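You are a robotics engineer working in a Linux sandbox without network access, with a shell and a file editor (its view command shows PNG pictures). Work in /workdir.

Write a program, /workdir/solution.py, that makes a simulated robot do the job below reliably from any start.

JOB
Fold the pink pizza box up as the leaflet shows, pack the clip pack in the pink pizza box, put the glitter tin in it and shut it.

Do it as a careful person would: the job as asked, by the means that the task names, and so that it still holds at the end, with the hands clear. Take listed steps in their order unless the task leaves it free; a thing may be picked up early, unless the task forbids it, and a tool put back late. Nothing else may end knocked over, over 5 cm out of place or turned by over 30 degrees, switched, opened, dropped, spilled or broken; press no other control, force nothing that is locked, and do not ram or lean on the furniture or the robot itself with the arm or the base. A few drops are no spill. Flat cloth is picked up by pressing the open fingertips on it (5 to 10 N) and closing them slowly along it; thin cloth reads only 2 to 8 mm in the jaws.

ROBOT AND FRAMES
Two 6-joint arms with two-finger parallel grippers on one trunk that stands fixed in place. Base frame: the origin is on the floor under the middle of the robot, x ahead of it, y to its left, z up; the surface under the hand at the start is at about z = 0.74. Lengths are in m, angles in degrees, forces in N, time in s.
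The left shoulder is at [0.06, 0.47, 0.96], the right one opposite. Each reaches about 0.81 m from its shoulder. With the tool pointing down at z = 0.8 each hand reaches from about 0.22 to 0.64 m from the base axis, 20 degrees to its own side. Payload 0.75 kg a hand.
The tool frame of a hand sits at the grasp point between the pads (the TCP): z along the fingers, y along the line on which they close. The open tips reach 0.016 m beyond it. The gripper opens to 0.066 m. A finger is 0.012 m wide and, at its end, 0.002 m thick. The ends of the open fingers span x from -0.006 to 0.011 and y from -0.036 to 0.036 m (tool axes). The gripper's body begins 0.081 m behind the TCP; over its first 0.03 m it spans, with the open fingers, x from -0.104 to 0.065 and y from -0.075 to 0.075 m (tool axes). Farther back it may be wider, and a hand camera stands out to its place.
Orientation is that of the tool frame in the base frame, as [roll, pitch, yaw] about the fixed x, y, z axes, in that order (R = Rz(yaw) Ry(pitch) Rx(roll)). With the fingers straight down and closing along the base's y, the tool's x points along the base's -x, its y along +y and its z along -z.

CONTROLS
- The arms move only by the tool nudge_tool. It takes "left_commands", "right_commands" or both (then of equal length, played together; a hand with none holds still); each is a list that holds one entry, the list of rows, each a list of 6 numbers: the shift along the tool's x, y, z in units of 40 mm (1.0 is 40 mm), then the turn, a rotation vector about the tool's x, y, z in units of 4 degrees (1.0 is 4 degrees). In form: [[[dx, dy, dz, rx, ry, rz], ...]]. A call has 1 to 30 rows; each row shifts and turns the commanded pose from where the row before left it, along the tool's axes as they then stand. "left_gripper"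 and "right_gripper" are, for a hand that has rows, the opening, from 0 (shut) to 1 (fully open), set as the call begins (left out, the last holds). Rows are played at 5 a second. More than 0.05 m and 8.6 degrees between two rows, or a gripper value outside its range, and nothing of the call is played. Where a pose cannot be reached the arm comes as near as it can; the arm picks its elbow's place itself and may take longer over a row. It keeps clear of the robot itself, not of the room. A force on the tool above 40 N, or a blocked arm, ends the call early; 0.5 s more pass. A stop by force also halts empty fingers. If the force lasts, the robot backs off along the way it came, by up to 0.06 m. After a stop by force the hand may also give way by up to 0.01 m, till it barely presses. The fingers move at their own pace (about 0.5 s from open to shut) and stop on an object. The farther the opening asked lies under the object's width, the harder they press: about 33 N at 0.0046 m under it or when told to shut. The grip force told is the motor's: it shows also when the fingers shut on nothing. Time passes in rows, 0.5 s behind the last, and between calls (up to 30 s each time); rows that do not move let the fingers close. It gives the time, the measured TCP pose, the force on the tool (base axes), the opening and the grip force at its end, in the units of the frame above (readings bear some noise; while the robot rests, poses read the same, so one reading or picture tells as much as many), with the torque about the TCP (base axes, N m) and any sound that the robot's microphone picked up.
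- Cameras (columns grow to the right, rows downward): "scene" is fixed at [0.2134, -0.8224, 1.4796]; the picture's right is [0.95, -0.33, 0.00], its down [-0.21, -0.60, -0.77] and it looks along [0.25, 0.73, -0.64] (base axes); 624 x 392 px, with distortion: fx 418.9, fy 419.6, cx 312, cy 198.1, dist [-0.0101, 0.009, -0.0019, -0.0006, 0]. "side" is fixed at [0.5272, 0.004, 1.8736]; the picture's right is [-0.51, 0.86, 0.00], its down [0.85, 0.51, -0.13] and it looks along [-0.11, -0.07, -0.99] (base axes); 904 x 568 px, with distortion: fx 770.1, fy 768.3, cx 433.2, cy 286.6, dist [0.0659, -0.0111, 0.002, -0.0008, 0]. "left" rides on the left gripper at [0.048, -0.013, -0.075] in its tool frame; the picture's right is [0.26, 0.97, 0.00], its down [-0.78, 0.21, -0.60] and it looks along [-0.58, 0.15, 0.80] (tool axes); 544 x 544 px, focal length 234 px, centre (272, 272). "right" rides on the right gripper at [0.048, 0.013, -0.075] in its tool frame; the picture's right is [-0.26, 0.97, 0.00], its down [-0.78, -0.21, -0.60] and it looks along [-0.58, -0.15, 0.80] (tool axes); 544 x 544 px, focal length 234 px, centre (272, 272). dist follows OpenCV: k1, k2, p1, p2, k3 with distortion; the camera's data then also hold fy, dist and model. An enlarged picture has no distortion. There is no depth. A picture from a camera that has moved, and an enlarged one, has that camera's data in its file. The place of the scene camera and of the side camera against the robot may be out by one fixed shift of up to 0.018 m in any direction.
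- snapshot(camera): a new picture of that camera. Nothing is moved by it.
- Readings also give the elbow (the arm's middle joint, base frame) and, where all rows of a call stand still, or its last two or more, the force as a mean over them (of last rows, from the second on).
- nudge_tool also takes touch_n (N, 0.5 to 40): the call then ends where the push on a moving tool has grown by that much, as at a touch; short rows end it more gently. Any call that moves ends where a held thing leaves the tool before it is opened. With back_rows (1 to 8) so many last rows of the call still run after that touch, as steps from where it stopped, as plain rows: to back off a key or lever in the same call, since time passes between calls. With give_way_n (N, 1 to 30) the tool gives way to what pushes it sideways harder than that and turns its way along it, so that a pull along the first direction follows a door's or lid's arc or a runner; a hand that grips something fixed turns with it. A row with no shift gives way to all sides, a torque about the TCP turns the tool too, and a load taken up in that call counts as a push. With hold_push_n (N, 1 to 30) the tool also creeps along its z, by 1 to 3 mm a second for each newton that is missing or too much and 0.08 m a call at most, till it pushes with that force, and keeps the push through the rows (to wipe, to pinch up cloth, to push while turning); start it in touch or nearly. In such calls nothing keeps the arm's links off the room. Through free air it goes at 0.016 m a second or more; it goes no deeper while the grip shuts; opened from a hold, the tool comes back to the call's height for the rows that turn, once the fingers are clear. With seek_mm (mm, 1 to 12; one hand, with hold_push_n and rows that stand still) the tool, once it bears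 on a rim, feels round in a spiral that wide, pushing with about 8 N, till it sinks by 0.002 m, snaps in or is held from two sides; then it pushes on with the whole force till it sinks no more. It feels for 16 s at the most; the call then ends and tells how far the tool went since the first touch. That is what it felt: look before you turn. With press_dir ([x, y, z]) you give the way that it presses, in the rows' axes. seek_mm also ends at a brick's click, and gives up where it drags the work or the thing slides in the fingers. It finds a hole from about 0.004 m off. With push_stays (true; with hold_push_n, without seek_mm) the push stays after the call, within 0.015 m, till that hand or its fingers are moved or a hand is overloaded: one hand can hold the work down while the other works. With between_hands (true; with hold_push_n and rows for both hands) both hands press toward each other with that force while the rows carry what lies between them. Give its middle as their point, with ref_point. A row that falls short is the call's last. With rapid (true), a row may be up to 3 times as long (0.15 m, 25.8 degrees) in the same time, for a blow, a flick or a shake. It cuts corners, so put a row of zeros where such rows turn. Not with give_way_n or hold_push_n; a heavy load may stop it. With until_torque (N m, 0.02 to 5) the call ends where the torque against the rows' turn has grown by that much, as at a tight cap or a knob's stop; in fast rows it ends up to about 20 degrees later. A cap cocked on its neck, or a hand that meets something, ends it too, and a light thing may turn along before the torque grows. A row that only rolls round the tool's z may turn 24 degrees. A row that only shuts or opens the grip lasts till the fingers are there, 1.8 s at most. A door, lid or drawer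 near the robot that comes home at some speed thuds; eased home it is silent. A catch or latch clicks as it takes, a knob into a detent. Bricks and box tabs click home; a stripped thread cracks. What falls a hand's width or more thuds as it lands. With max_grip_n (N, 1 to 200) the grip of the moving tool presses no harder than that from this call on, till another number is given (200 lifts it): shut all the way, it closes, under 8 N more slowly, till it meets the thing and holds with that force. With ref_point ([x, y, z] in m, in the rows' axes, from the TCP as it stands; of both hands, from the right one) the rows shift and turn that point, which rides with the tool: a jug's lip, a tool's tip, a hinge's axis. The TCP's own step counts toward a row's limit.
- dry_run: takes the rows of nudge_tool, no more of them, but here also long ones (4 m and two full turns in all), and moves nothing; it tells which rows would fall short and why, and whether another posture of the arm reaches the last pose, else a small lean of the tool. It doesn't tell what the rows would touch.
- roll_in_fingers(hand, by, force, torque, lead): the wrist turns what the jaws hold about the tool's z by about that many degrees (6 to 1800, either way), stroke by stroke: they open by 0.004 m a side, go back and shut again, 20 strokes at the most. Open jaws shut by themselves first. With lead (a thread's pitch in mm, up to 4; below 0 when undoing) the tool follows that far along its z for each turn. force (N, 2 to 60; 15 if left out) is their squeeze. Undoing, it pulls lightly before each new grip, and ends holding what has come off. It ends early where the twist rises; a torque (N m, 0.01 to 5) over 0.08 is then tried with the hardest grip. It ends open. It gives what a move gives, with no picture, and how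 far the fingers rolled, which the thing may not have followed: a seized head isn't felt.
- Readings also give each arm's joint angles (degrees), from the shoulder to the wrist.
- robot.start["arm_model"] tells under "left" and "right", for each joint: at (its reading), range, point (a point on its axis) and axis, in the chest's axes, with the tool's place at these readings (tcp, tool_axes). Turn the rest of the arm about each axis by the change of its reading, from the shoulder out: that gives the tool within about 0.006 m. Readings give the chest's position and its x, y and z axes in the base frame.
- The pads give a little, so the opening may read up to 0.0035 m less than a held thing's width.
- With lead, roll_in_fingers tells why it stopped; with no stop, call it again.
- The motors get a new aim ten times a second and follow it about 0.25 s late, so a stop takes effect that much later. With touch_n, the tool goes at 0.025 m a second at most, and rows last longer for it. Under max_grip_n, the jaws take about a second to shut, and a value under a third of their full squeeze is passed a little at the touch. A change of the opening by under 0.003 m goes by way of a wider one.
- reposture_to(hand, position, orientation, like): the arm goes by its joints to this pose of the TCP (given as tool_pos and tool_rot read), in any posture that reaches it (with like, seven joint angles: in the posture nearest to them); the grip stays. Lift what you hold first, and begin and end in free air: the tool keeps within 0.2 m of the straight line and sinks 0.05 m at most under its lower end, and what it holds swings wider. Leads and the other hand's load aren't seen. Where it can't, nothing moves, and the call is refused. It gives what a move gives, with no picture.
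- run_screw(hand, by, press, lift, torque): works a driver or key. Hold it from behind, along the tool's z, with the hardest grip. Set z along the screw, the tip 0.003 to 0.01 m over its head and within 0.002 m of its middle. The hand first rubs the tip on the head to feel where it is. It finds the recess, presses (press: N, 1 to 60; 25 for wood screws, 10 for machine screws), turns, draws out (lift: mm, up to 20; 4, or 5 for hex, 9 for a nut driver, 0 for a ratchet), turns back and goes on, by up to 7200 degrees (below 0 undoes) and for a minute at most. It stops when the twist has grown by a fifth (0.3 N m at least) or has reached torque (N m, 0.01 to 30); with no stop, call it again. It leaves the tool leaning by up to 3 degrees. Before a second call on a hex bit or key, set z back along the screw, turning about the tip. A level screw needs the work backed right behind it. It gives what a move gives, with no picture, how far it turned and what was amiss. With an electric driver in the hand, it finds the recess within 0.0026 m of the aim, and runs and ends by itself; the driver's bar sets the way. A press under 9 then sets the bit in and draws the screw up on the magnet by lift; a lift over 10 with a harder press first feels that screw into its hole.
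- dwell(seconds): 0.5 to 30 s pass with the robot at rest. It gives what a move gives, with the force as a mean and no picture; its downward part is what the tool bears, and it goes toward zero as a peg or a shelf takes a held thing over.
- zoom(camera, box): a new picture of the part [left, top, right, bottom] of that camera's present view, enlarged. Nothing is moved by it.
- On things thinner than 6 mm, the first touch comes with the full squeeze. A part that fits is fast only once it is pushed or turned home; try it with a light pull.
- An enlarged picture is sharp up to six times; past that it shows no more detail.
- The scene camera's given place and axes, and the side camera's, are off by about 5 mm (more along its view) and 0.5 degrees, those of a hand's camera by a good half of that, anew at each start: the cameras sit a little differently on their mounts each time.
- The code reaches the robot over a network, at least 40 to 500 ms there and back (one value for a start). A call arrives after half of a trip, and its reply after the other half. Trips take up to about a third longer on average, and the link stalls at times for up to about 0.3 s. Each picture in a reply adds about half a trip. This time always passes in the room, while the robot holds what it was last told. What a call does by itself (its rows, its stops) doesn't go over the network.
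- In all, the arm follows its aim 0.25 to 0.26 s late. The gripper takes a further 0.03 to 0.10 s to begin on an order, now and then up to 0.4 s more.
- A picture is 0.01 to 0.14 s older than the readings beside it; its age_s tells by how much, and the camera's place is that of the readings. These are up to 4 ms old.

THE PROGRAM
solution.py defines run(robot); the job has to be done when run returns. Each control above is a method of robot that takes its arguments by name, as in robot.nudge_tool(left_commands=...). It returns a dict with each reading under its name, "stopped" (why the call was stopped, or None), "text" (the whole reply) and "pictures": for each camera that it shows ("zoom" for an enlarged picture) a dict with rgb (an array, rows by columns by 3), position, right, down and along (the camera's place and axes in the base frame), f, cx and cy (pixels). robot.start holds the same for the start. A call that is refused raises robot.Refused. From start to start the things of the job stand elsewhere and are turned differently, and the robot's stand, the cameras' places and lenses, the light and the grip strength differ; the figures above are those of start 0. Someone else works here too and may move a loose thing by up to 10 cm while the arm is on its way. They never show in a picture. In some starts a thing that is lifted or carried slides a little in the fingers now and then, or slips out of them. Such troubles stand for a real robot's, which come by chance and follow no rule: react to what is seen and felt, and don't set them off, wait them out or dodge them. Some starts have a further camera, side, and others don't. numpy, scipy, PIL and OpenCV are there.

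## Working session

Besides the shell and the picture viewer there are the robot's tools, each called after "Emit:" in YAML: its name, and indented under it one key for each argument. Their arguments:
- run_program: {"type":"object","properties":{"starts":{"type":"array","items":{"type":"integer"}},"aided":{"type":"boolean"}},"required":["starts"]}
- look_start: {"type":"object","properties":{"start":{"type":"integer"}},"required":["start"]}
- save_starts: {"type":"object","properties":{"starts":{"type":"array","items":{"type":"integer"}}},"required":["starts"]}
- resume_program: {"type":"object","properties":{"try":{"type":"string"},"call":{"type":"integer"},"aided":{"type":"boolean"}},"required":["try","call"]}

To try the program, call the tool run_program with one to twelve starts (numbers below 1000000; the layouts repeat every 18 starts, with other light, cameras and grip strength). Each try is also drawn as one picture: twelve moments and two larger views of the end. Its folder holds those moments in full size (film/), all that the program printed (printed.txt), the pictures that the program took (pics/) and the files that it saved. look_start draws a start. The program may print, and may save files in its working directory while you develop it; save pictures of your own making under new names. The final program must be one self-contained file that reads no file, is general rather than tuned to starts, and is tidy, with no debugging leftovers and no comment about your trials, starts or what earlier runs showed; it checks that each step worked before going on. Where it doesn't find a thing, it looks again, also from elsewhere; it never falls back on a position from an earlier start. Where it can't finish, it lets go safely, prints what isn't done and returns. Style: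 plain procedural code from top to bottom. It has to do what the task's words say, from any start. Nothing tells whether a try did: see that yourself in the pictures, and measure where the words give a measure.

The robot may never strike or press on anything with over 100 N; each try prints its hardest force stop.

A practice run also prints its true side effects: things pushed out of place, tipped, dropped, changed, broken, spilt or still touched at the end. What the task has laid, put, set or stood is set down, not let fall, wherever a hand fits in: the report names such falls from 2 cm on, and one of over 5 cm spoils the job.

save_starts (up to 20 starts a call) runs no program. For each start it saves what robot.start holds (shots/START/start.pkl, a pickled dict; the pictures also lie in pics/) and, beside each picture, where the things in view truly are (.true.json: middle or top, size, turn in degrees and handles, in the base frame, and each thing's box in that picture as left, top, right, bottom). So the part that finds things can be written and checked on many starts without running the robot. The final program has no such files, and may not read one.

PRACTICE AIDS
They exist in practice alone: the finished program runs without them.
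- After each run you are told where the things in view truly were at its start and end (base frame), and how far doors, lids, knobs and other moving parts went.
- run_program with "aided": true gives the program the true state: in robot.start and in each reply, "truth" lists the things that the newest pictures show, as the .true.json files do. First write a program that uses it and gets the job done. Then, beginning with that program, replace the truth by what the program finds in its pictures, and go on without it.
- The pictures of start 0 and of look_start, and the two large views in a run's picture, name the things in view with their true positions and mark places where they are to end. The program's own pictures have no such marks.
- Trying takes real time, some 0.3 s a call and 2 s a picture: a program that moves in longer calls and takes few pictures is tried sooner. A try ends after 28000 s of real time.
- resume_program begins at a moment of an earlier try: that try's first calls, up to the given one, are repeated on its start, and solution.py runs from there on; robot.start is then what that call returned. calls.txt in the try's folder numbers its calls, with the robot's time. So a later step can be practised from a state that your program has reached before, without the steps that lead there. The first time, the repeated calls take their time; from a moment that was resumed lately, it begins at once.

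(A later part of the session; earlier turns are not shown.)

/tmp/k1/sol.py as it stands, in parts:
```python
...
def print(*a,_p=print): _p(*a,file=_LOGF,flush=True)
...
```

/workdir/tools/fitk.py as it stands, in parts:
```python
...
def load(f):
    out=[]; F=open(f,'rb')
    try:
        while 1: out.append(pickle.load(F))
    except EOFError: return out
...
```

```bash
cd /workdir; grep -E '^first|^SEEN|^a[0-9]|CUT' runs/032_start1/log.txt | cut -c1-100 | tail -14; echo; sed -n '/CP front_up/,$p' runs/032_start15/log.txt | cut -c1-170
```

```text
SEEN    t167  B282,-104,-13 
first 5 -2.3 t173 r 110,-61,13 e-7,-1,-6 F-2,-0,22 w40.3  B282,-104,-13 
SEEN    t176  B282,-104,-13 
first 12 -1.4 t182 r 109,-60,13 e-7,-0,-6 F-4,-3,24 w40.9  B282,-104,-13 
SEEN    t186  B282,-104,-13 
first 16 -2.3 t192 r 109,-60,13 e-7,-0,-7 F-3,1,24 w40.3  B283,-105,-13 
SEEN    t195  B283,-105,-13 
first 12 None t202 r 118,-60,14 e1,0,-5 F5,6,19 w42.7  B283,-105,-13 
SEEN    t206  B283,-105,-13 
first 8 None t212 r 115,-61,13 e-3,-1,-6 F0,1,20 w39.6  B283,-105,-13 
SEEN    t216  B283,-105,-13 
first 5 -2.3 t222 r 108,-61,13 e-8,-1,-6 F-2,-0,23 w39.9  B282,-105,-13 
SEEN    t225  B282,-105,-13 
first 12 -1.4 t231 r 116,-60,17 e0,-0,-3 F2,0,23 w52.9 far=41 B282,-105,-13 

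CP front_up 338
easiest left roll_front 5 0.32 room 7 ease 0.97
r5      t552 l 3,89,40 e3,2,-1 F-3,5,5 w51.0 far=90 ffe=94 front=91 inner=14 near=90 nfe=93 top=92 B335,-104,0 
r       t553 l 3,88,33 e3,-1,4 F-1,4,6 w40.2 ffe=90 front=88 inner=26 nfe=90 top=98 B335,-104,0 
r       t555 l 3,91,24 e3,-1,3 F1,1,7 w33.1 inner=43 B335,-104,0 
r       t556 l -2,93,17 e-2,-2,2 F3,-5,1 w27.7 inner=54 B335,-104,0 
shut    t558 l -1,95,16 e-1,-2,5 F-6,10,10 w22.2 front=89 inner=65 top=95 B335,-104,0 
rock7   t560 l -1,99,17 e-1,2,4 F-1,3,4 w14.6 far=88 inner=94 top=76 B335,-104,0 
rock-5  t562 l -1,98,16 e-1,-2,5 F-5,8,7 w15.3 ffe=91 front=90 inner=98 top=72 B336,-104,0 
rock10  t564 l -1,100,16 e-1,-0,2 F3,-5,3 w10.8 ffe=90 inner=109 top=70 B336,-104,0 
rock-5  t566 l -1,102,15 e-1,-1,3 F-5,8,7 w8.8 inner=100 top=81 B336,-104,0 heard: click, click
down    t567 l -1,102,14 e-1,-2,4 F1,-2,12 w8.7  B336,-104,0 
seen    t575 inner=98 B336,-104,0 
CP front_roll 359
grasp   t588 l -1,102,28 e-1,-1,-2 F1,-1,3 w8.8  B332,-104,0 
fbe     t600 r 77,-77,28 e2,-3,1 F-3,-2,2 w0.1 fbe=164 B364,-97,0 
seen    t602 fbe=85 B364,-97,0 
nbe     t619 r -82,-74,27 e-2,-0,-1 F-1,-3,3 w0.0 nbe=172 B400,-102,-5 
seen    t620 nbe=90 B400,-102,-5 
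CP back_ears 382
CUT None ["right hand out of reach, approached as far as the arm can: row 2 (row 2: the arm would meet the robot's body; short by 0.004 m and 0.0 degrees)"]
first 12 -2.3 t629 r -113,-271,14 e-5,-1,-3 F-2,-0,16 w32.7  B400,-102,-5 
CUT stopped in row 2 (right hand): the force on the tool passed its limit at 47 N (the readings are from after the stop); the commanded pose is now the measured one []
SEEN    t634  B401,-102,-5 
CUT stopped in row 5 (right hand): the force on the tool passed its limit at 42 N (the readings are from after the stop); the commanded pose is now the measured one []
first 8 -2.3 t640 r -108,-271,15 e-0,-1,-3 F-2,-1,11 w32.9  B400,-102,-5 
SEEN    t645  B403,-101,-4 
first 12 None t654 r -114,-270,16 e-5,-0,-1 F-8,-3,22 w38.0 nw=37 B403,-101,-4 
SEEN    t658 nw=16 B406,-100,-4 
a74 w48 t666 r -101,-270,18 e-5,-0,-0 F-7,-3,17 w38.2 nw=63 B408,-100,-3 
SEEN    t671 nw=34 B408,-100,-3 
a153 w12 t682 r -85,-269,8 e-9,1,2 F-9,-2,29 w7.8 nw=149 B406,-101,-3 
SEEN    t686 nw=83 B408,-100,-3 
a176 w4 t697 r -64,-270,7 e-11,0,3 F-11,-2,27 w5.7 nw=170 B407,-101,-3 
CUT stopped in row 2 (right hand): the force on the tool passed its limit at 48 N (the readings are from after the stop); the commanded pose is now the measured one []
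SEEN    t701 nw=96 B410,-99,-2 
CUT stopped in row 2 (right hand): the force on the tool passed its limit at 42 N (the readings are from after the stop); the commanded pose is now the measured one []
first 12 -2.3 t712 r -2,-378,3 e0,0,0 F-1,-0,8 w46.0  B410,-99,-2 
SEEN    t716  B412,-97,-3 
first 8 -2.3 t723 r -0,-372,15 e-0,-1,-2 F1,-2,22 w37.1  B411,-97,-2 
CUT stopped in row 2 (right hand): the force on the tool passed its limit at 44 N (the readings are from after the stop); the commanded pose is now the measured one []
SEEN    t728  B412,-98,-3 
CUT stopped in row 5 (right hand): the force on the tool passed its limit at 42 N (the readings are from after the stop); the commanded pose is now the measured one []
first 12 None t735 r 1,-377,4 e0,0,0 F1,-1,1 w46.3 flap=1.2 B412,-97,-2 
SEEN    t739  B412,-97,-3 
CUT stopped in row 2 (right hand): the force on the tool passed its limit at 42 N (the readings are from after the stop); the commanded pose is now the measured one []
first 16 -2.3 t745 r -2,-375,3 e0,0,0 F-2,-0,10 w43.5  B412,-97,-3 
CUT stopped in row 2 (right hand): the force on the tool passed its limit at 40 N (the readings are from after the stop); the commanded pose is now the measured one []
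SEEN    t749  B414,-95,-3 
CUT stopped in row 7 (right hand): the force on the tool passed its limit at 42 N (the readings are from after the stop); the commanded pose is now the measured one []
first 12 -2.3 t756 r -1,-370,14 e-1,0,-3 F3,-2,19 w32.8  B414,-95,-3 
SEEN    t760  B414,-94,-3 
CUT stopped in row 1 (right hand): the force on the tool passed its limit at 42 N (the readings are from after the stop); the commanded pose is now the measured one []
first 8 -2.3 t766 r -1,-378,3 e0,0,0 F-0,-0,8 w46.1  B414,-94,-3 
SEEN    t770  B416,-92,-3 
first 12 None t778 r -1,-374,16 e-1,-3,-1 F-0,-2,25 w38.2 flap=36 B416,-92,-3 
SEEN    t783 flap=15 B416,-92,-3 
a73 w49 t791 r -1,-364,19 e-1,-7,1 F-2,-6,28 w39.8 flap=68 B416,-92,-3 
SEEN    t796 flap=34 B416,-92,-3 
a152 w12 t806 r -2,-343,8 e-2,-4,2 F-4,-3,30 w8.0 flap=149 B416,-93,-3 
CUT stopped in row 2 (right hand): the force on the tool passed its limit at 44 N (the readings are from after the stop); the commanded pose is now the measured one []
SEEN    t811 flap=83 B417,-92,-3 
CUT stopped in row 6 (right hand): the force on the tool passed its limit at 46 N (the readings are from after the stop); the commanded pose is now the measured one []
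first 12 -2.3 t828 r 105,-269,11 e0,0,0 F-2,-2,2 w38.8 fw=1.5 lid=2.8 B366,-104,0 z11 tilt3 
SEEN    t832 lid=1.5 B366,-105,0 z12 tilt2 
CUT stopped in row 6 (right hand): the force on the tool passed its limit at 45 N (the readings are from after the stop); the commanded pose is now the measured one []
first 8 -2.3 t838 r 107,-270,11 e0,0,0 F-2,-2,2 w37.8 lid=2.9 B365,-104,-1 z11 tilt3 
SEEN    t842 lid=1.7 top=82 B365,-105,-1 z12 tilt2 
CUT stopped in row 8 (right hand): the force on the tool passed its limit at 47 N (the readings are from after the stop); the commanded pose is now the measured one []
first 12 None t851 r 111,-270,12 e0,0,0 F-2,-1,2 w39.3  B364,-105,-1 z10 tilt3 
SEEN    t855  B363,-106,-1 z11 tilt2 
CUT stopped in row 2 (right hand): the force on the tool passed its limit at 47 N (the readings are from after the stop); the commanded pose is now the measured one []
first 16 -2.3 t861 r 113,-270,3 e0,0,0 F-2,-0,8 w45.6 lid=3.6 B362,-106,-1 z9 tilt3 
SEEN    t865 lid=1.9 B361,-106,-2 z11 tilt2 
CUT stopped in row 6 (right hand): the force on the tool passed its limit at 44 N (the readings are from after the stop); the commanded pose is now the measured one []
first 12 -2.3 t872 r 105,-271,12 e0,0,0 F-1,-1,1 w37.8  B360,-106,-2 z9 tilt3 
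SEEN    t876  B360,-106,-2 z10 tilt2 
CUT stopped in row 5 (right hand): the force on the tool passed its limit at 44 N (the readings are from after the stop); the commanded pose is now the measured one []
first 8 -2.3 t882 r 108,-270,11 e0,0,0 F-2,-0,1 w40.6  B359,-107,-2 z9 tilt3 
SEEN    t886  B358,-107,-2 z10 tilt2 
first 12 None t895 r 109,-268,13 e-1,2,-4 F-1,-0,25 w30.3 fw=6.2 lid=3.6 B358,-107,-2 z9 tilt3 
SEEN    t900 lid=2.1 B357,-108,-3 z9 tilt2 
a62 w51 t908 r 105,-269,19 e6,1,-1 F10,1,20 w43.2 fw=57 lid=3.5 B357,-108,-3 z8 tilt3 
SEEN    t912 fw=28 lid=2.1 B356,-108,-3 z9 tilt2 
CUT stopped in row 6 (right hand): the held thing left the tool; the commanded pose is now the measured one []
a28 w58 t920 r 93,-271,15 e0,0,0 F1,-1,5 w31.8 fw=92 lid=3.2 B355,-108,-3 z8 tilt3 
SEEN    t925 fw=51 lid=1.9 B354,-108,-4 z9 tilt2 
a162 w12 t937 r 70,-268,8 e2,2,2 F3,0,24 w8.7 fw=164 lid=3.4 B355,-108,-3 z8 tilt2 
Traceback (most recent call last):
  File "solution.py", line 1090, in run
    try: stages(robot,[begin,first_side,second_side,front_ears,front_up,front_roll,back_ears,wings,back_up,goods,shut])
         ~~~~~~^^^^^^^^^^^^^^^^^^^^^^^^^^^^^^^^^^^^^^^^^^^^^^^^^^^^^^^^^^^^^^^^^^^^^^^^^^^^^^^^^^^^^^^^^^^^^^^^^^^^^^^^
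  File "solution.py", line 406, in stages
    for f in fs: f(); checkpoint(f.__name__)
                 ~^^
  File "solution.py", line 1066, in wings
    slide('left',[.365,-.1,0],8); overview('right',0,-200); crease('right','far wing',-270,g); slide('left',[.39,-.1,0],8)
                                                            ~~~~~~^^^^^^^^^^^^^^^^^^^^^^^^^^^
  File "solution.py", line 700, in crease
    raise GiveUp('the %s does not stay up' % name)
<run_path>.GiveUp: the far wing does not stay up
```

```bash
cd /workdir; for s in 2 5 17; do echo == $s;  sed -n '/CP front_up/,$p' runs/032_start$s/log.txt | cut -c1-170; done
```

```text
== 2
CP front_up 317
easiest left roll_front 4 0.27 room 4 ease 1.00
r5      t447 l 3,88,52 e3,1,11 F-7,14,20 w49.1 ffe=106 front=92 inner=45 nfe=106 top=46 B335,-103,0 
r       t449 l 4,84,51 e4,-5,22 F-7,14,26 w40.7 ffe=105 inner=54 nfe=105 top=42 B335,-103,0 
r       t451 l 4,85,51 e4,-7,31 F-5,10,37 w38.9  B335,-103,0 
CUT stopped in row 1 (left hand): the force on the tool passed its limit at 43 N (the readings are from after the stop); the commanded pose is now the measured one []
r       t452 l 5,84,57 e0,0,0 F-3,4,2 w38.9 ffe=94 front=90 inner=43 nfe=94 top=46 B336,-102,0 
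CUT stopped in row 4 (left hand): the force on the tool passed its limit at 58 N (the readings are from after the stop); the commanded pose is now the measured one []
shut    t453 l 8,84,58 e0,0,0 F-2,3,3 w0.3 ffe=97 front=91 inner=41 nfe=97 top=47 B337,-105,-1 
down    t455 l -4,107,3 e-4,-1,-7 F0,-3,18 w0.0 far=90 ffe=90 front=89 inner=59 near=90 nfe=90 top=96 B332,-70,1 
seen    t461 far=83 front=52 inner=31 near=83 top=51 B332,-37,0 
== 5
CP front_up 318
easiest left roll_front 5 0.23 room 6 ease 0.96
r5      t480 l 4,88,45 e4,1,4 F-3,7,9 w50.9 ffe=97 front=91 inner=53 nfe=106 top=51 B334,-104,1 
r       t481 l 4,88,31 e4,-1,2 F-1,4,4 w41.0 far=87 ffe=94 inner=59 nfe=94 top=68 B334,-104,1 
r       t482 l 4,91,23 e4,-1,2 F1,1,7 w33.8 inner=71 top=71 B334,-104,1 
CUT stopped in row 1 (left hand): the held thing left the tool; the commanded pose is now the measured one []
r       t484 l 4,94,21 e0,0,0 F-1,1,1 w30.6 ffe=89 front=88 inner=76 near=88 nfe=89 top=73 B334,-103,1 
shut    t485 l 6,97,19 e6,-0,8 F-3,8,15 w8.2 far=88 front=90 inner=110 top=70 B336,-111,0 
down    t486 l 6,98,17 e6,-6,7 F4,-9,14 w8.7  B335,-110,0 
seen    t493 far=83 ffe=87 front=51 inner=59 top=38 B331,-87,2 
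== 17
CP front_up 325
easiest left roll_front 5 0.25 room 6 ease 0.69
r5      t428 l 4,87,44 e4,0,3 F-1,3,8 w50.8 ffe=97 front=91 inner=60 nfe=101 top=44 B336,-106,1 
r       t429 l 4,87,33 e4,-2,4 F-0,4,8 w40.3 far=85 ffe=94 inner=72 nfe=94 top=54 B336,-106,1 
CUT stopped in row 2 (left hand): the held thing left the tool; the commanded pose is now the measured one []
r       t430 l 4,93,26 e0,0,0 F-2,2,1 w33.1 ffe=89 front=88 inner=92 nfe=89 top=50 B336,-105,1 
r       t431 l 4,93,22 e4,-2,7 F2,-5,1 w30.2 far=86 inner=97 B337,-106,0 
shut    t433 l 5,97,18 e5,0,5 F-2,6,11 w7.9 far=88 front=90 inner=121 near=88 top=59 B338,-111,0 
down    t434 l 1,101,8 e1,-3,-2 F2,-3,14 w8.9  B337,-107,1 
CUT stopped in row 3 (left hand): the held thing left the tool; the commanded pose is now the measured one []
seen    t441 far=83 ffe=86 front=51 inner=65 near=86 top=30 B335,-90,3 
```

```bash
cd /workdir
python3 - <<'E'
import pickle,glob,numpy as np
np.set_printoptions(precision=1,suppress=True)
for f in sorted(glob.glob('runs/032_start15/snap*.pkl')):
    n=int(f[-7:-4])
    if 360<n<560:
        kw,p,t,A,B=pickle.load(open(f,'rb')); print(n,A['left']['force'],np.degrees(A['left']['sent']-A['left']['q']),np.degrees(A['left']['aim']-A['left']['q']))
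E
```

```text
366 [-1.7  3.3 11. ] [ 0.   0.8 -0.3  0.2  0.1 -0.1] [ 0.1 -0.2 -0.   0.1 -0.   0.1]
371 [-0.3  1.1 12.8] [ 0.   0.7 -0.3  0.2  0.1 -0.1] [ 0.1 -0.2  0.1  0.1 -0.1  0.1]
377 [-4.4  4.  13.3] [-0.3  0.7 -0.2 -0.  -0.2  0.2] [-0.2 -0.3  0.1 -0.1 -0.3  0.3]
382 [-2.7  3.2 13.8] [-0.4  0.7 -0.1  0.  -0.1  0.1] [-0.3 -0.3  0.2  0.  -0.3  0.3]
384 [-3.1  4.  13.6] [-0.4  0.7 -0.1  0.  -0.1  0.1] [-0.3 -0.3  0.2  0.  -0.3  0.3]
391 [ 1.   0.6 -0.6] [-0.3  0.7 -0.2 -0.   0.   0.1] [-0.2 -0.3  0.1 -0.1 -0.2  0.3]
398 [-2.8  2.9  0.9] [-0.   0.7 -0.1 -0.  -0.1  0.1] [ 0.1 -0.3  0.3 -0.1 -0.2  0.2]
406 [-0.4  1.3  0.1] [ 0.2  0.6  0.3  0.  -0.2 -0.2] [ 0.3 -0.5  0.6 -0.  -0.4 -0. ]
414 [-0.2  1.1 -0.5] [ 0.2  0.5  0.3  0.  -0.3 -0.5] [ 0.3 -0.6  0.6 -0.  -0.5 -0.3]
424 [-0.2  1.1 -0.3] [ 0.1  0.5  0.3  0.1 -0.3 -0.4] [ 0.2 -0.5  0.6  0.1 -0.4 -0.3]
434 [-2.1  3.3  0.2] [ 0.3  0.4  0.6  0.  -0.5 -0.9] [ 0.4 -0.6  0.9  0.  -0.7 -0.8]
437 [-1.3  2.   0. ] [ 0.3  0.4  0.6 -0.  -0.5 -0.9] [ 0.4 -0.6  0.9 -0.1 -0.6 -0.8]
444 [0.8 0.3 0.4] [ 0.6  0.4  0.5  0.  -0.5 -0.8] [ 0.7 -0.6  0.8  0.  -0.7 -0.7]
451 [ 0.5  0.5 -0.3] [ 0.6  0.4  0.7 -0.1 -0.5 -0.9] [ 0.7 -0.7  1.  -0.1 -0.7 -0.7]
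459 [-1.5  2.5 -0.7] [ 0.7  0.4  0.7 -0.1 -0.8 -0.8] [ 0.8 -0.6  1.  -0.1 -0.9 -0.7]
466 [ 2.3 -2.7 -0.1] [ 1.   0.3  0.8 -0.1 -0.7 -0.5] [ 1.1 -0.7  1.1 -0.1 -0.9 -0.4]
473 [ 0.9 -1.7  0. ] [ 1.   0.5  0.3 -0.1 -0.4 -0.5] [ 1.1 -0.5  0.6 -0.1 -0.6 -0.3]
480 [ 1.3 -1.4  1.9] [ 1.3  0.5  0.2 -0.1 -0.4 -0.2] [ 1.4 -0.5  0.6 -0.1 -0.6 -0.1]
488 [ 0.3 -0.6  0. ] [ 1.3  0.6  0.1 -0.1 -0.4 -0.3] [ 1.4 -0.5  0.4 -0.1 -0.5 -0.2]
496 [1.7 0.6 0.4] [ 1.3  0.6  0.  -0.1 -0.3 -0.3] [ 1.4 -0.4  0.3 -0.1 -0.5 -0.1]
506 [ 1.3 -1.3  0.8] [ 1.3  0.6  0.1 -0.2 -0.3 -0.2] [ 1.4 -0.4  0.4 -0.2 -0.4 -0.1]
511 [ 2.5 -1.4 -0.4] [ 1.4  0.1  0.6  0.2 -0.7 -0.7] [ 1.3  1.3  0.2  0.2 -0.5 -0.8]
513 [ 1.  -1.9 -1.7] [ 1.4  0.1  0.6  0.1 -0.8 -0.7] [ 1.3  1.3  0.2  0.1 -0.6 -0.8]
520 [-0.7 -0.1 -0.1] [ 1.2  0.1  0.7  0.3 -0.8 -0.1] [ 1.1  1.2  0.3  0.2 -0.6 -0.3]
527 [ 0.2  0.6 -0.4] [ 1.2  0.1  0.5  0.4 -0.6  0.3] [ 1.1  1.3  0.1  0.3 -0.4  0.1]
535 [-1.2  1.1  0.2] [ 1.   0.   0.6  0.4 -0.7  0.4] [ 0.9  1.2  0.2  0.4 -0.5  0.3]
542 [ 0.5 -0.8 -0.7] [ 0.9 -0.   0.6  0.4 -0.6  0.6] [ 0.8  1.1  0.2  0.4 -0.4  0.5]
549 [-1.   1.4 -0.1] [ 0.8 -0.1  0.6  0.5 -0.7  1. ] [ 0.7  1.1  0.2  0.4 -0.5  0.9]
556 [-0.3  1.1 -0.9] [ 0.7 -0.1  0.7  0.5 -0.7  1.3] [ 0.6  1.   0.3  0.4 -0.5  1.2]
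```

```bash
cd /workdir && wc -l dev/*.py
```

```text
  275 dev/arm.py
   71 dev/box.py
   68 dev/cal0.py
   72 dev/dbg.py
   19 dev/e1.py
    7 dev/e10.py
   31 dev/e2.py
   22 dev/e3.py
   30 dev/e4.py
   39 dev/e5.py
   20 dev/e6.py
    8 dev/e7.py
    6 dev/e8.py
   30 dev/e9.py
   92 dev/job.py
   43 dev/lib0.py
   34 dev/model0.py
  514 dev/moves.py
    4 dev/s1.py
    6 dev/s2.py
    7 dev/s3.py
    9 dev/s4.py
    7 dev/s5.py
    7 dev/s6.py
 1421 total
```

```bash
cd /workdir && cat dev/arm.py
```

```text
import numpy as np
import cv2
from scipy.spatial.transform import Rotation

HANDS = ('left', 'right')
SIDE = {'left': 1, 'right': -1}
JOINTS = [0, 1, 3, 4, 5, 6]
DEADBAND = np.radians([0.10, 0.07, 0.38, 0.14, 0.17, 0.15])
STIFFNESS = np.array([80.0, 240.0, 260.0, 65.0, 110.0, 30.0])
TIP = np.array([0.0025, 0.0, 0.016])
EX, EY, EZ = np.eye(3)
ARM = {}
WORLD = {}


class GiveUp(Exception):
    pass


def turn(vector):
    return cv2.Rodrigues(np.asarray(vector, float))[0]


def turn_of(matrix):
    return Rotation.from_matrix(matrix).as_rotvec()


def about(axis, degrees):
    return turn(np.asarray(axis, float) * np.radians(degrees))


def unit(vector):
    vector = np.asarray(vector, float)
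    return vector / np.linalg.norm(vector)


def cross(a, b):
    return np.stack([a[..., 1] * b[..., 2] - a[..., 2] * b[..., 1],
                     a[..., 2] * b[..., 0] - a[..., 0] * b[..., 2],
                     a[..., 0] * b[..., 1] - a[..., 1] * b[..., 0]], -1)


def chain(hand, q):
    """Pose of the fingertips, and axis and point of each joint, at joint angles q."""
    arm = ARM[hand]
    R, t, axes, points = np.eye(3), np.zeros(3), [], []
    for axis, point, angle in zip(arm['axes'], arm['points'], q - arm['at']):
        axes.append(R @ axis)
        points.append(R @ point + t)
        step = turn(axis * angle)
        t = t + R @ (point - step @ point)
        R = R @ step
    return R @ arm['tip'] + t, R @ arm['tool'], np.array(axes), np.array(points)


def solve_joints(hand, pose, seed):
    """Joint angles for a fingertip pose, and by how much they miss it."""
    q = seed.copy()
    for _ in range(40):
        p, R, axes, points = chain(hand, q)
        miss = np.r_[pose[0] - p, 0.3 * turn_of(pose[1] @ R.T)]
        if np.abs(miss).max() < 2e-6:
            break
        J = np.vstack([cross(axes, p - points).T, 0.3 * axes.T])
        step = np.linalg.solve(J.T @ J + 1e-6 * np.eye(6), J.T @ miss)
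        q = np.clip(q + step * min(1, 0.3 / (np.abs(step).max() + 1e-12)), *ARM[hand]['limits'])
    return q, np.abs(miss).max()


def take_readings(reply):
    WORLD['reply'] = reply
    for hand in HANDS:
        R = Rotation.from_euler('xyz', reply[hand + '_tool_rot'], degrees=True).as_matrix()
        read = np.radians(np.array(reply[hand + '_joint angles'])[JOINTS])
        fine, _ = solve_joints(hand, (np.array(reply[hand + '_tool_pos']) + R @ TIP, R), read)
        ARM[hand]['q'] = fine if np.abs(fine - read).max() < 0.004 else read
        ARM[hand]['width'] = reply[hand + '_gripper_width']
        ARM[hand]['force'] = np.array(reply.get(hand + '_mean force', reply[hand + '_force']))


def set_up(robot):
    WORLD['robot'] = robot
    chest = np.array(robot.start['chest position'])
    for hand in HANDS:
        model = robot.start['arm_model'][hand]
        axes = np.array(model['axis'])[JOINTS]
        tool = Rotation.from_matrix(np.array(model['tool_axes']).T).as_matrix()
        limits = np.radians(np.array(model['range'])[JOINTS].T + [[4], [-4]])
        limits[0, 2] = np.radians(24)
        ARM[hand] = {'at': np.radians(np.array(model['at'])[JOINTS]), 'tool': tool, 'limits': limits,
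                     'axes': axes / np.linalg.norm(axes, axis=1)[:, None],
                     'points': np.array(model['point'])[JOINTS] + chest,
                     'tip': np.array(model['tcp']) + chest + tool @ TIP,
                     'offset': np.zeros(6), 'mount': np.zeros(6), 'foot': np.zeros(6), 'lean': np.zeros(6),
                     'bias': np.zeros(6), 'push': np.zeros(3), 'grip': 0.066}
    take_readings(robot.start)
    for hand in HANDS:
        ARM[hand]['aim'] = ARM[hand]['q'].copy()
        ARM[hand]['sent'] = ARM[hand]['q'].copy()


def true_pose(hand, q=None):
    """Calibrated fingertip pose at joint readings q (the present ones if left out)."""
    arm = ARM[hand]
    p, R = chain(hand, (arm['q'] if q is None else q) + arm['offset'])[:2]
    F, foot = turn(arm['foot'][3:]), arm['points'][1]
    return F @ (p - foot) + foot + arm['foot'][:3], F @ R


def joints_for(hand, pose, seed):
    """Joint readings at which the fingertips truly have this pose, and the miss."""
    arm = ARM[hand]
    F, foot = turn(arm['foot'][3:]), arm['points'][1]
    q, miss = solve_joints(hand, (F.T @ (pose[0] - arm['foot'][:3] - foot) + foot, F.T @ pose[1]), seed + arm['offset'])
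    return q - arm['offset'], miss


def aimed(hand):
    return true_pose(hand, ARM[hand]['aim'])


def jump(hand, q):
    """Go to q by the joints; this also fixes the robot's commanded pose to a known one."""
    p, R = chain(hand, q)[:2]
    like = np.insert(np.degrees(q), 2, 0.0)
    reply = WORLD['robot'].reposture_to(hand=hand, position=list(map(float, p - R @ TIP)), like=list(map(float, like)),
                                        orientation=list(map(float, Rotation.from_matrix(R).as_euler('xyz', degrees=True))))
    take_readings(reply)
    ARM[hand].update(aim=q.copy(), sent=q.copy(), lean=np.zeros(6), bias=np.zeros(6), push=np.zeros(3))


def order_for(hand, q, push):
    """The joint command that brings the arm to q, against its sag and friction, and makes the tips push."""
    arm = ARM[hand]
    p, _, axes, points = chain(hand, q)
    masses = ((0.8, (points[1] + points[2]) / 2, 2), (0.7, (points[2] + points[4]) / 2, 3),
              (0.9, 0.65 * points[4] + 0.35 * p, 3))
    weight = np.zeros(6)
    for mass, centre, joints in masses:
        weight[1:joints] += cross(axes, centre - points)[1:joints, 2] * mass * -9.8
    load = cross(axes, p - points) @ push
    band = DEADBAND + np.radians([0, 0.095 * abs(weight[1] + 0.5 * load[1]), 0, 0, 0, 0])
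    arm['lean'] = np.clip(arm['lean'] + 6 * (q - arm['aim']) / band, -1, 1)
    arm['aim'] = q
    band[1:3] /= 1 + (push[2] / 16) ** 4
    return q + arm['lean'] * band - np.radians(0.13) * weight + load / STIFFNESS + arm['bias']


def row_between(hand, q, q2):
    (p, R), (p2, R2) = chain(hand, q)[:2], chain(hand, q2)[:2]
    shift = R.T @ (p2 - R2 @ TIP - p + R @ TIP)
    return list(map(float, np.r_[shift / 0.04, np.degrees(turn_of(R.T @ R2)) / 4]))


def play(paths, grip=None, rest=0, push=None, **options):
    """Play joint paths, one row for each entry; push gives the force that the tips exert at the end."""
    count = max(len(path) for path in paths.values()) + rest
    sent = {}
    for hand, path in paths.items():
        arm, sent[hand] = ARM[hand], []
        forces = np.array((push or {}).get(hand, arm['push']), float)
        if forces.ndim == 1:
            forces = np.linspace(arm['push'], forces, len(path) + 1)[1:]
        for k in range(count):
            sent[hand].append(order_for(hand, path[min(k, len(path) - 1)], forces[min(k, len(forces) - 1)]))
        arm['push'] = forces[-1]
    rows = {hand: [] for hand in paths}
    for k in range(count):
        steps = {hand: row_between(hand, ARM[hand]['sent'], sent[hand][k]) for hand in paths}
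        parts = int(1 + max(max(np.linalg.norm(row[:3]) / 1.15, np.linalg.norm(row[3:]) / 2.14) for row in steps.values()))
        for hand in paths:
            marks = np.linspace(ARM[hand]['sent'], sent[hand][k], parts + 1)
            rows[hand] += [row_between(hand, a, b) for a, b in zip(marks, marks[1:])]
            ARM[hand]['sent'] = sent[hand][k]
    for first in range(0, max(map(len, rows.values())), 30):
        call = dict(options)
        for hand in paths:
            call[hand + '_commands'] = [rows[hand][first:first + 30]]
            if grip and hand in grip and abs(np.clip(grip[hand], 0, 0.066) - ARM[hand]['grip']) > 0.0032:
                ARM[hand]['grip'] = float(np.clip(grip[hand], 0, 0.066))
                call[hand + '_gripper'] = ARM[hand]['grip'] / 0.066
        reply = WORLD['robot'].nudge_tool(**call)
        take_readings(reply)
        odd = [line for line in reply['text'].split('\n') if 'out of reach' in line]
        if reply['stopped'] or odd:
            print('CUT', reply['stopped'], odd)
            for hand in paths:
                ARM[hand].update(aim=ARM[hand]['q'].copy(), lean=np.zeros(6), push=np.zeros(3))
                ARM[hand]['sent'] = order_for(hand, ARM[hand]['aim'], np.zeros(3))
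            return False
    return True


def line(hand, poses, step=0.02, twist=6.0, start=None):
    """Joint path along straight lines through fingertip poses."""
    q = ARM[hand]['aim'] if start is None else start
    p, R = true_pose(hand, q)
    path = []
    for p2, R2 in poses:
        spin = turn_of(R2 @ R.T)
        count = int(max(1, np.ceil(np.linalg.norm(p2 - p) / step - 1e-3), np.ceil(np.degrees(np.linalg.norm(spin)) / twist - 1e-3)))
        for k in range(1, count + 1):
            q, miss = joints_for(hand, (p + (p2 - p) * k / count, turn(spin * k / count) @ R), q)
            if miss > 0.015:
                raise GiveUp('the %s hand cannot reach the box' % hand)
            path.append(q)
        p, R = p2, R2
    return path


def sweep(hand, goal, start=None):
    """Joint path straight in the joints to the joint angles goal."""
    start = ARM[hand]['aim'] if start is None else start
    marks = [chain(hand, start + (goal - start) * k / 8)[:2] for k in range(9)]
    count = max(max(np.linalg.norm(b[0] - a[0]) / 0.025, np.degrees(np.linalg.norm(turn_of(b[1] @ a[1].T))) / 6.0)
                for a, b in zip(marks, marks[1:]))
    count = int(max(1, np.ceil(8 * count)))
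    return [start + (goal - start) * k / count for k in range(1, count + 1)]


def posture(hand, pose):
    """Joint angles for a pose with the elbow up and the wrist not flipped."""
    arm = ARM[hand]
    way = pose[0] - arm['points'][1]
    best = None
    for roll in (0, -100, 100):
        seed = np.radians([-SIDE[hand] * np.degrees(np.arctan2(way[1], way[0])), 25, 85, 0, 55, roll])
        q, miss = joints_for(hand, pose, seed)
        if miss < 0.001 and abs(q[3]) < np.radians(110):
            return q
    return best


def ease(hand, poses):
    """How well the arm gets through these poses: 1 when far from a stretched elbow or straight wrist, under 0 not at all."""
    q, worst = posture(hand, poses[0]), 1.0
    if q is None:
        return -9.0
    for pose in poses:
        before = q
        q, miss = joints_for(hand, pose, q)
        if miss > 0.001 or q[4] * before[4] < 0:
            return -5.0
        angles = np.degrees(q)
        worst = min(worst, (abs(angles[4]) - 4) / 14, (angles[2] - 24) / 12, (168 - max(abs(angles[3]), abs(angles[5]))) / 15)
    return worst


def tool_axes(pointing, camera_side):
    """Tool orientation from the way the fingers point and the side on which the camera sits."""
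    z = unit(pointing)
    x = unit(camera_side - z * (z @ camera_side))
    return np.column_stack([x, np.cross(z, x), z])


def radial(hand, point):
    return unit((np.asarray(point) - ARM[hand]['points'][1]) * [1, 1, 0])


def leaning(hand, point, tilt, roll=0.0, skew=0.0):
    """Orientation with the fingers down, tilted away from the shoulder and rolled about themselves."""
    out = about(EZ, skew) @ radial(hand, point)
    R = tool_axes(out * np.sin(np.radians(tilt)) - EZ * np.cos(np.radians(tilt)), -out)
    return R @ about(EZ, roll)


def move(hand, poses, step=0.02, twist=6.0, grip=None, rest=0, push=None, **options):
    return play({hand: line(hand, poses, step, twist)}, None if grip is None else {hand: grip}, rest,
                None if push is None else {hand: push}, **options)


def trim(hand):
    """After a move in free air, take what the joints missed into the next commands."""
    arm = ARM[hand]
    arm['bias'] = arm['bias'] + 0.6 * np.clip(arm['aim'] - arm['q'], -0.02, 0.02) * (np.abs(arm['lean']) > 0.9)
```

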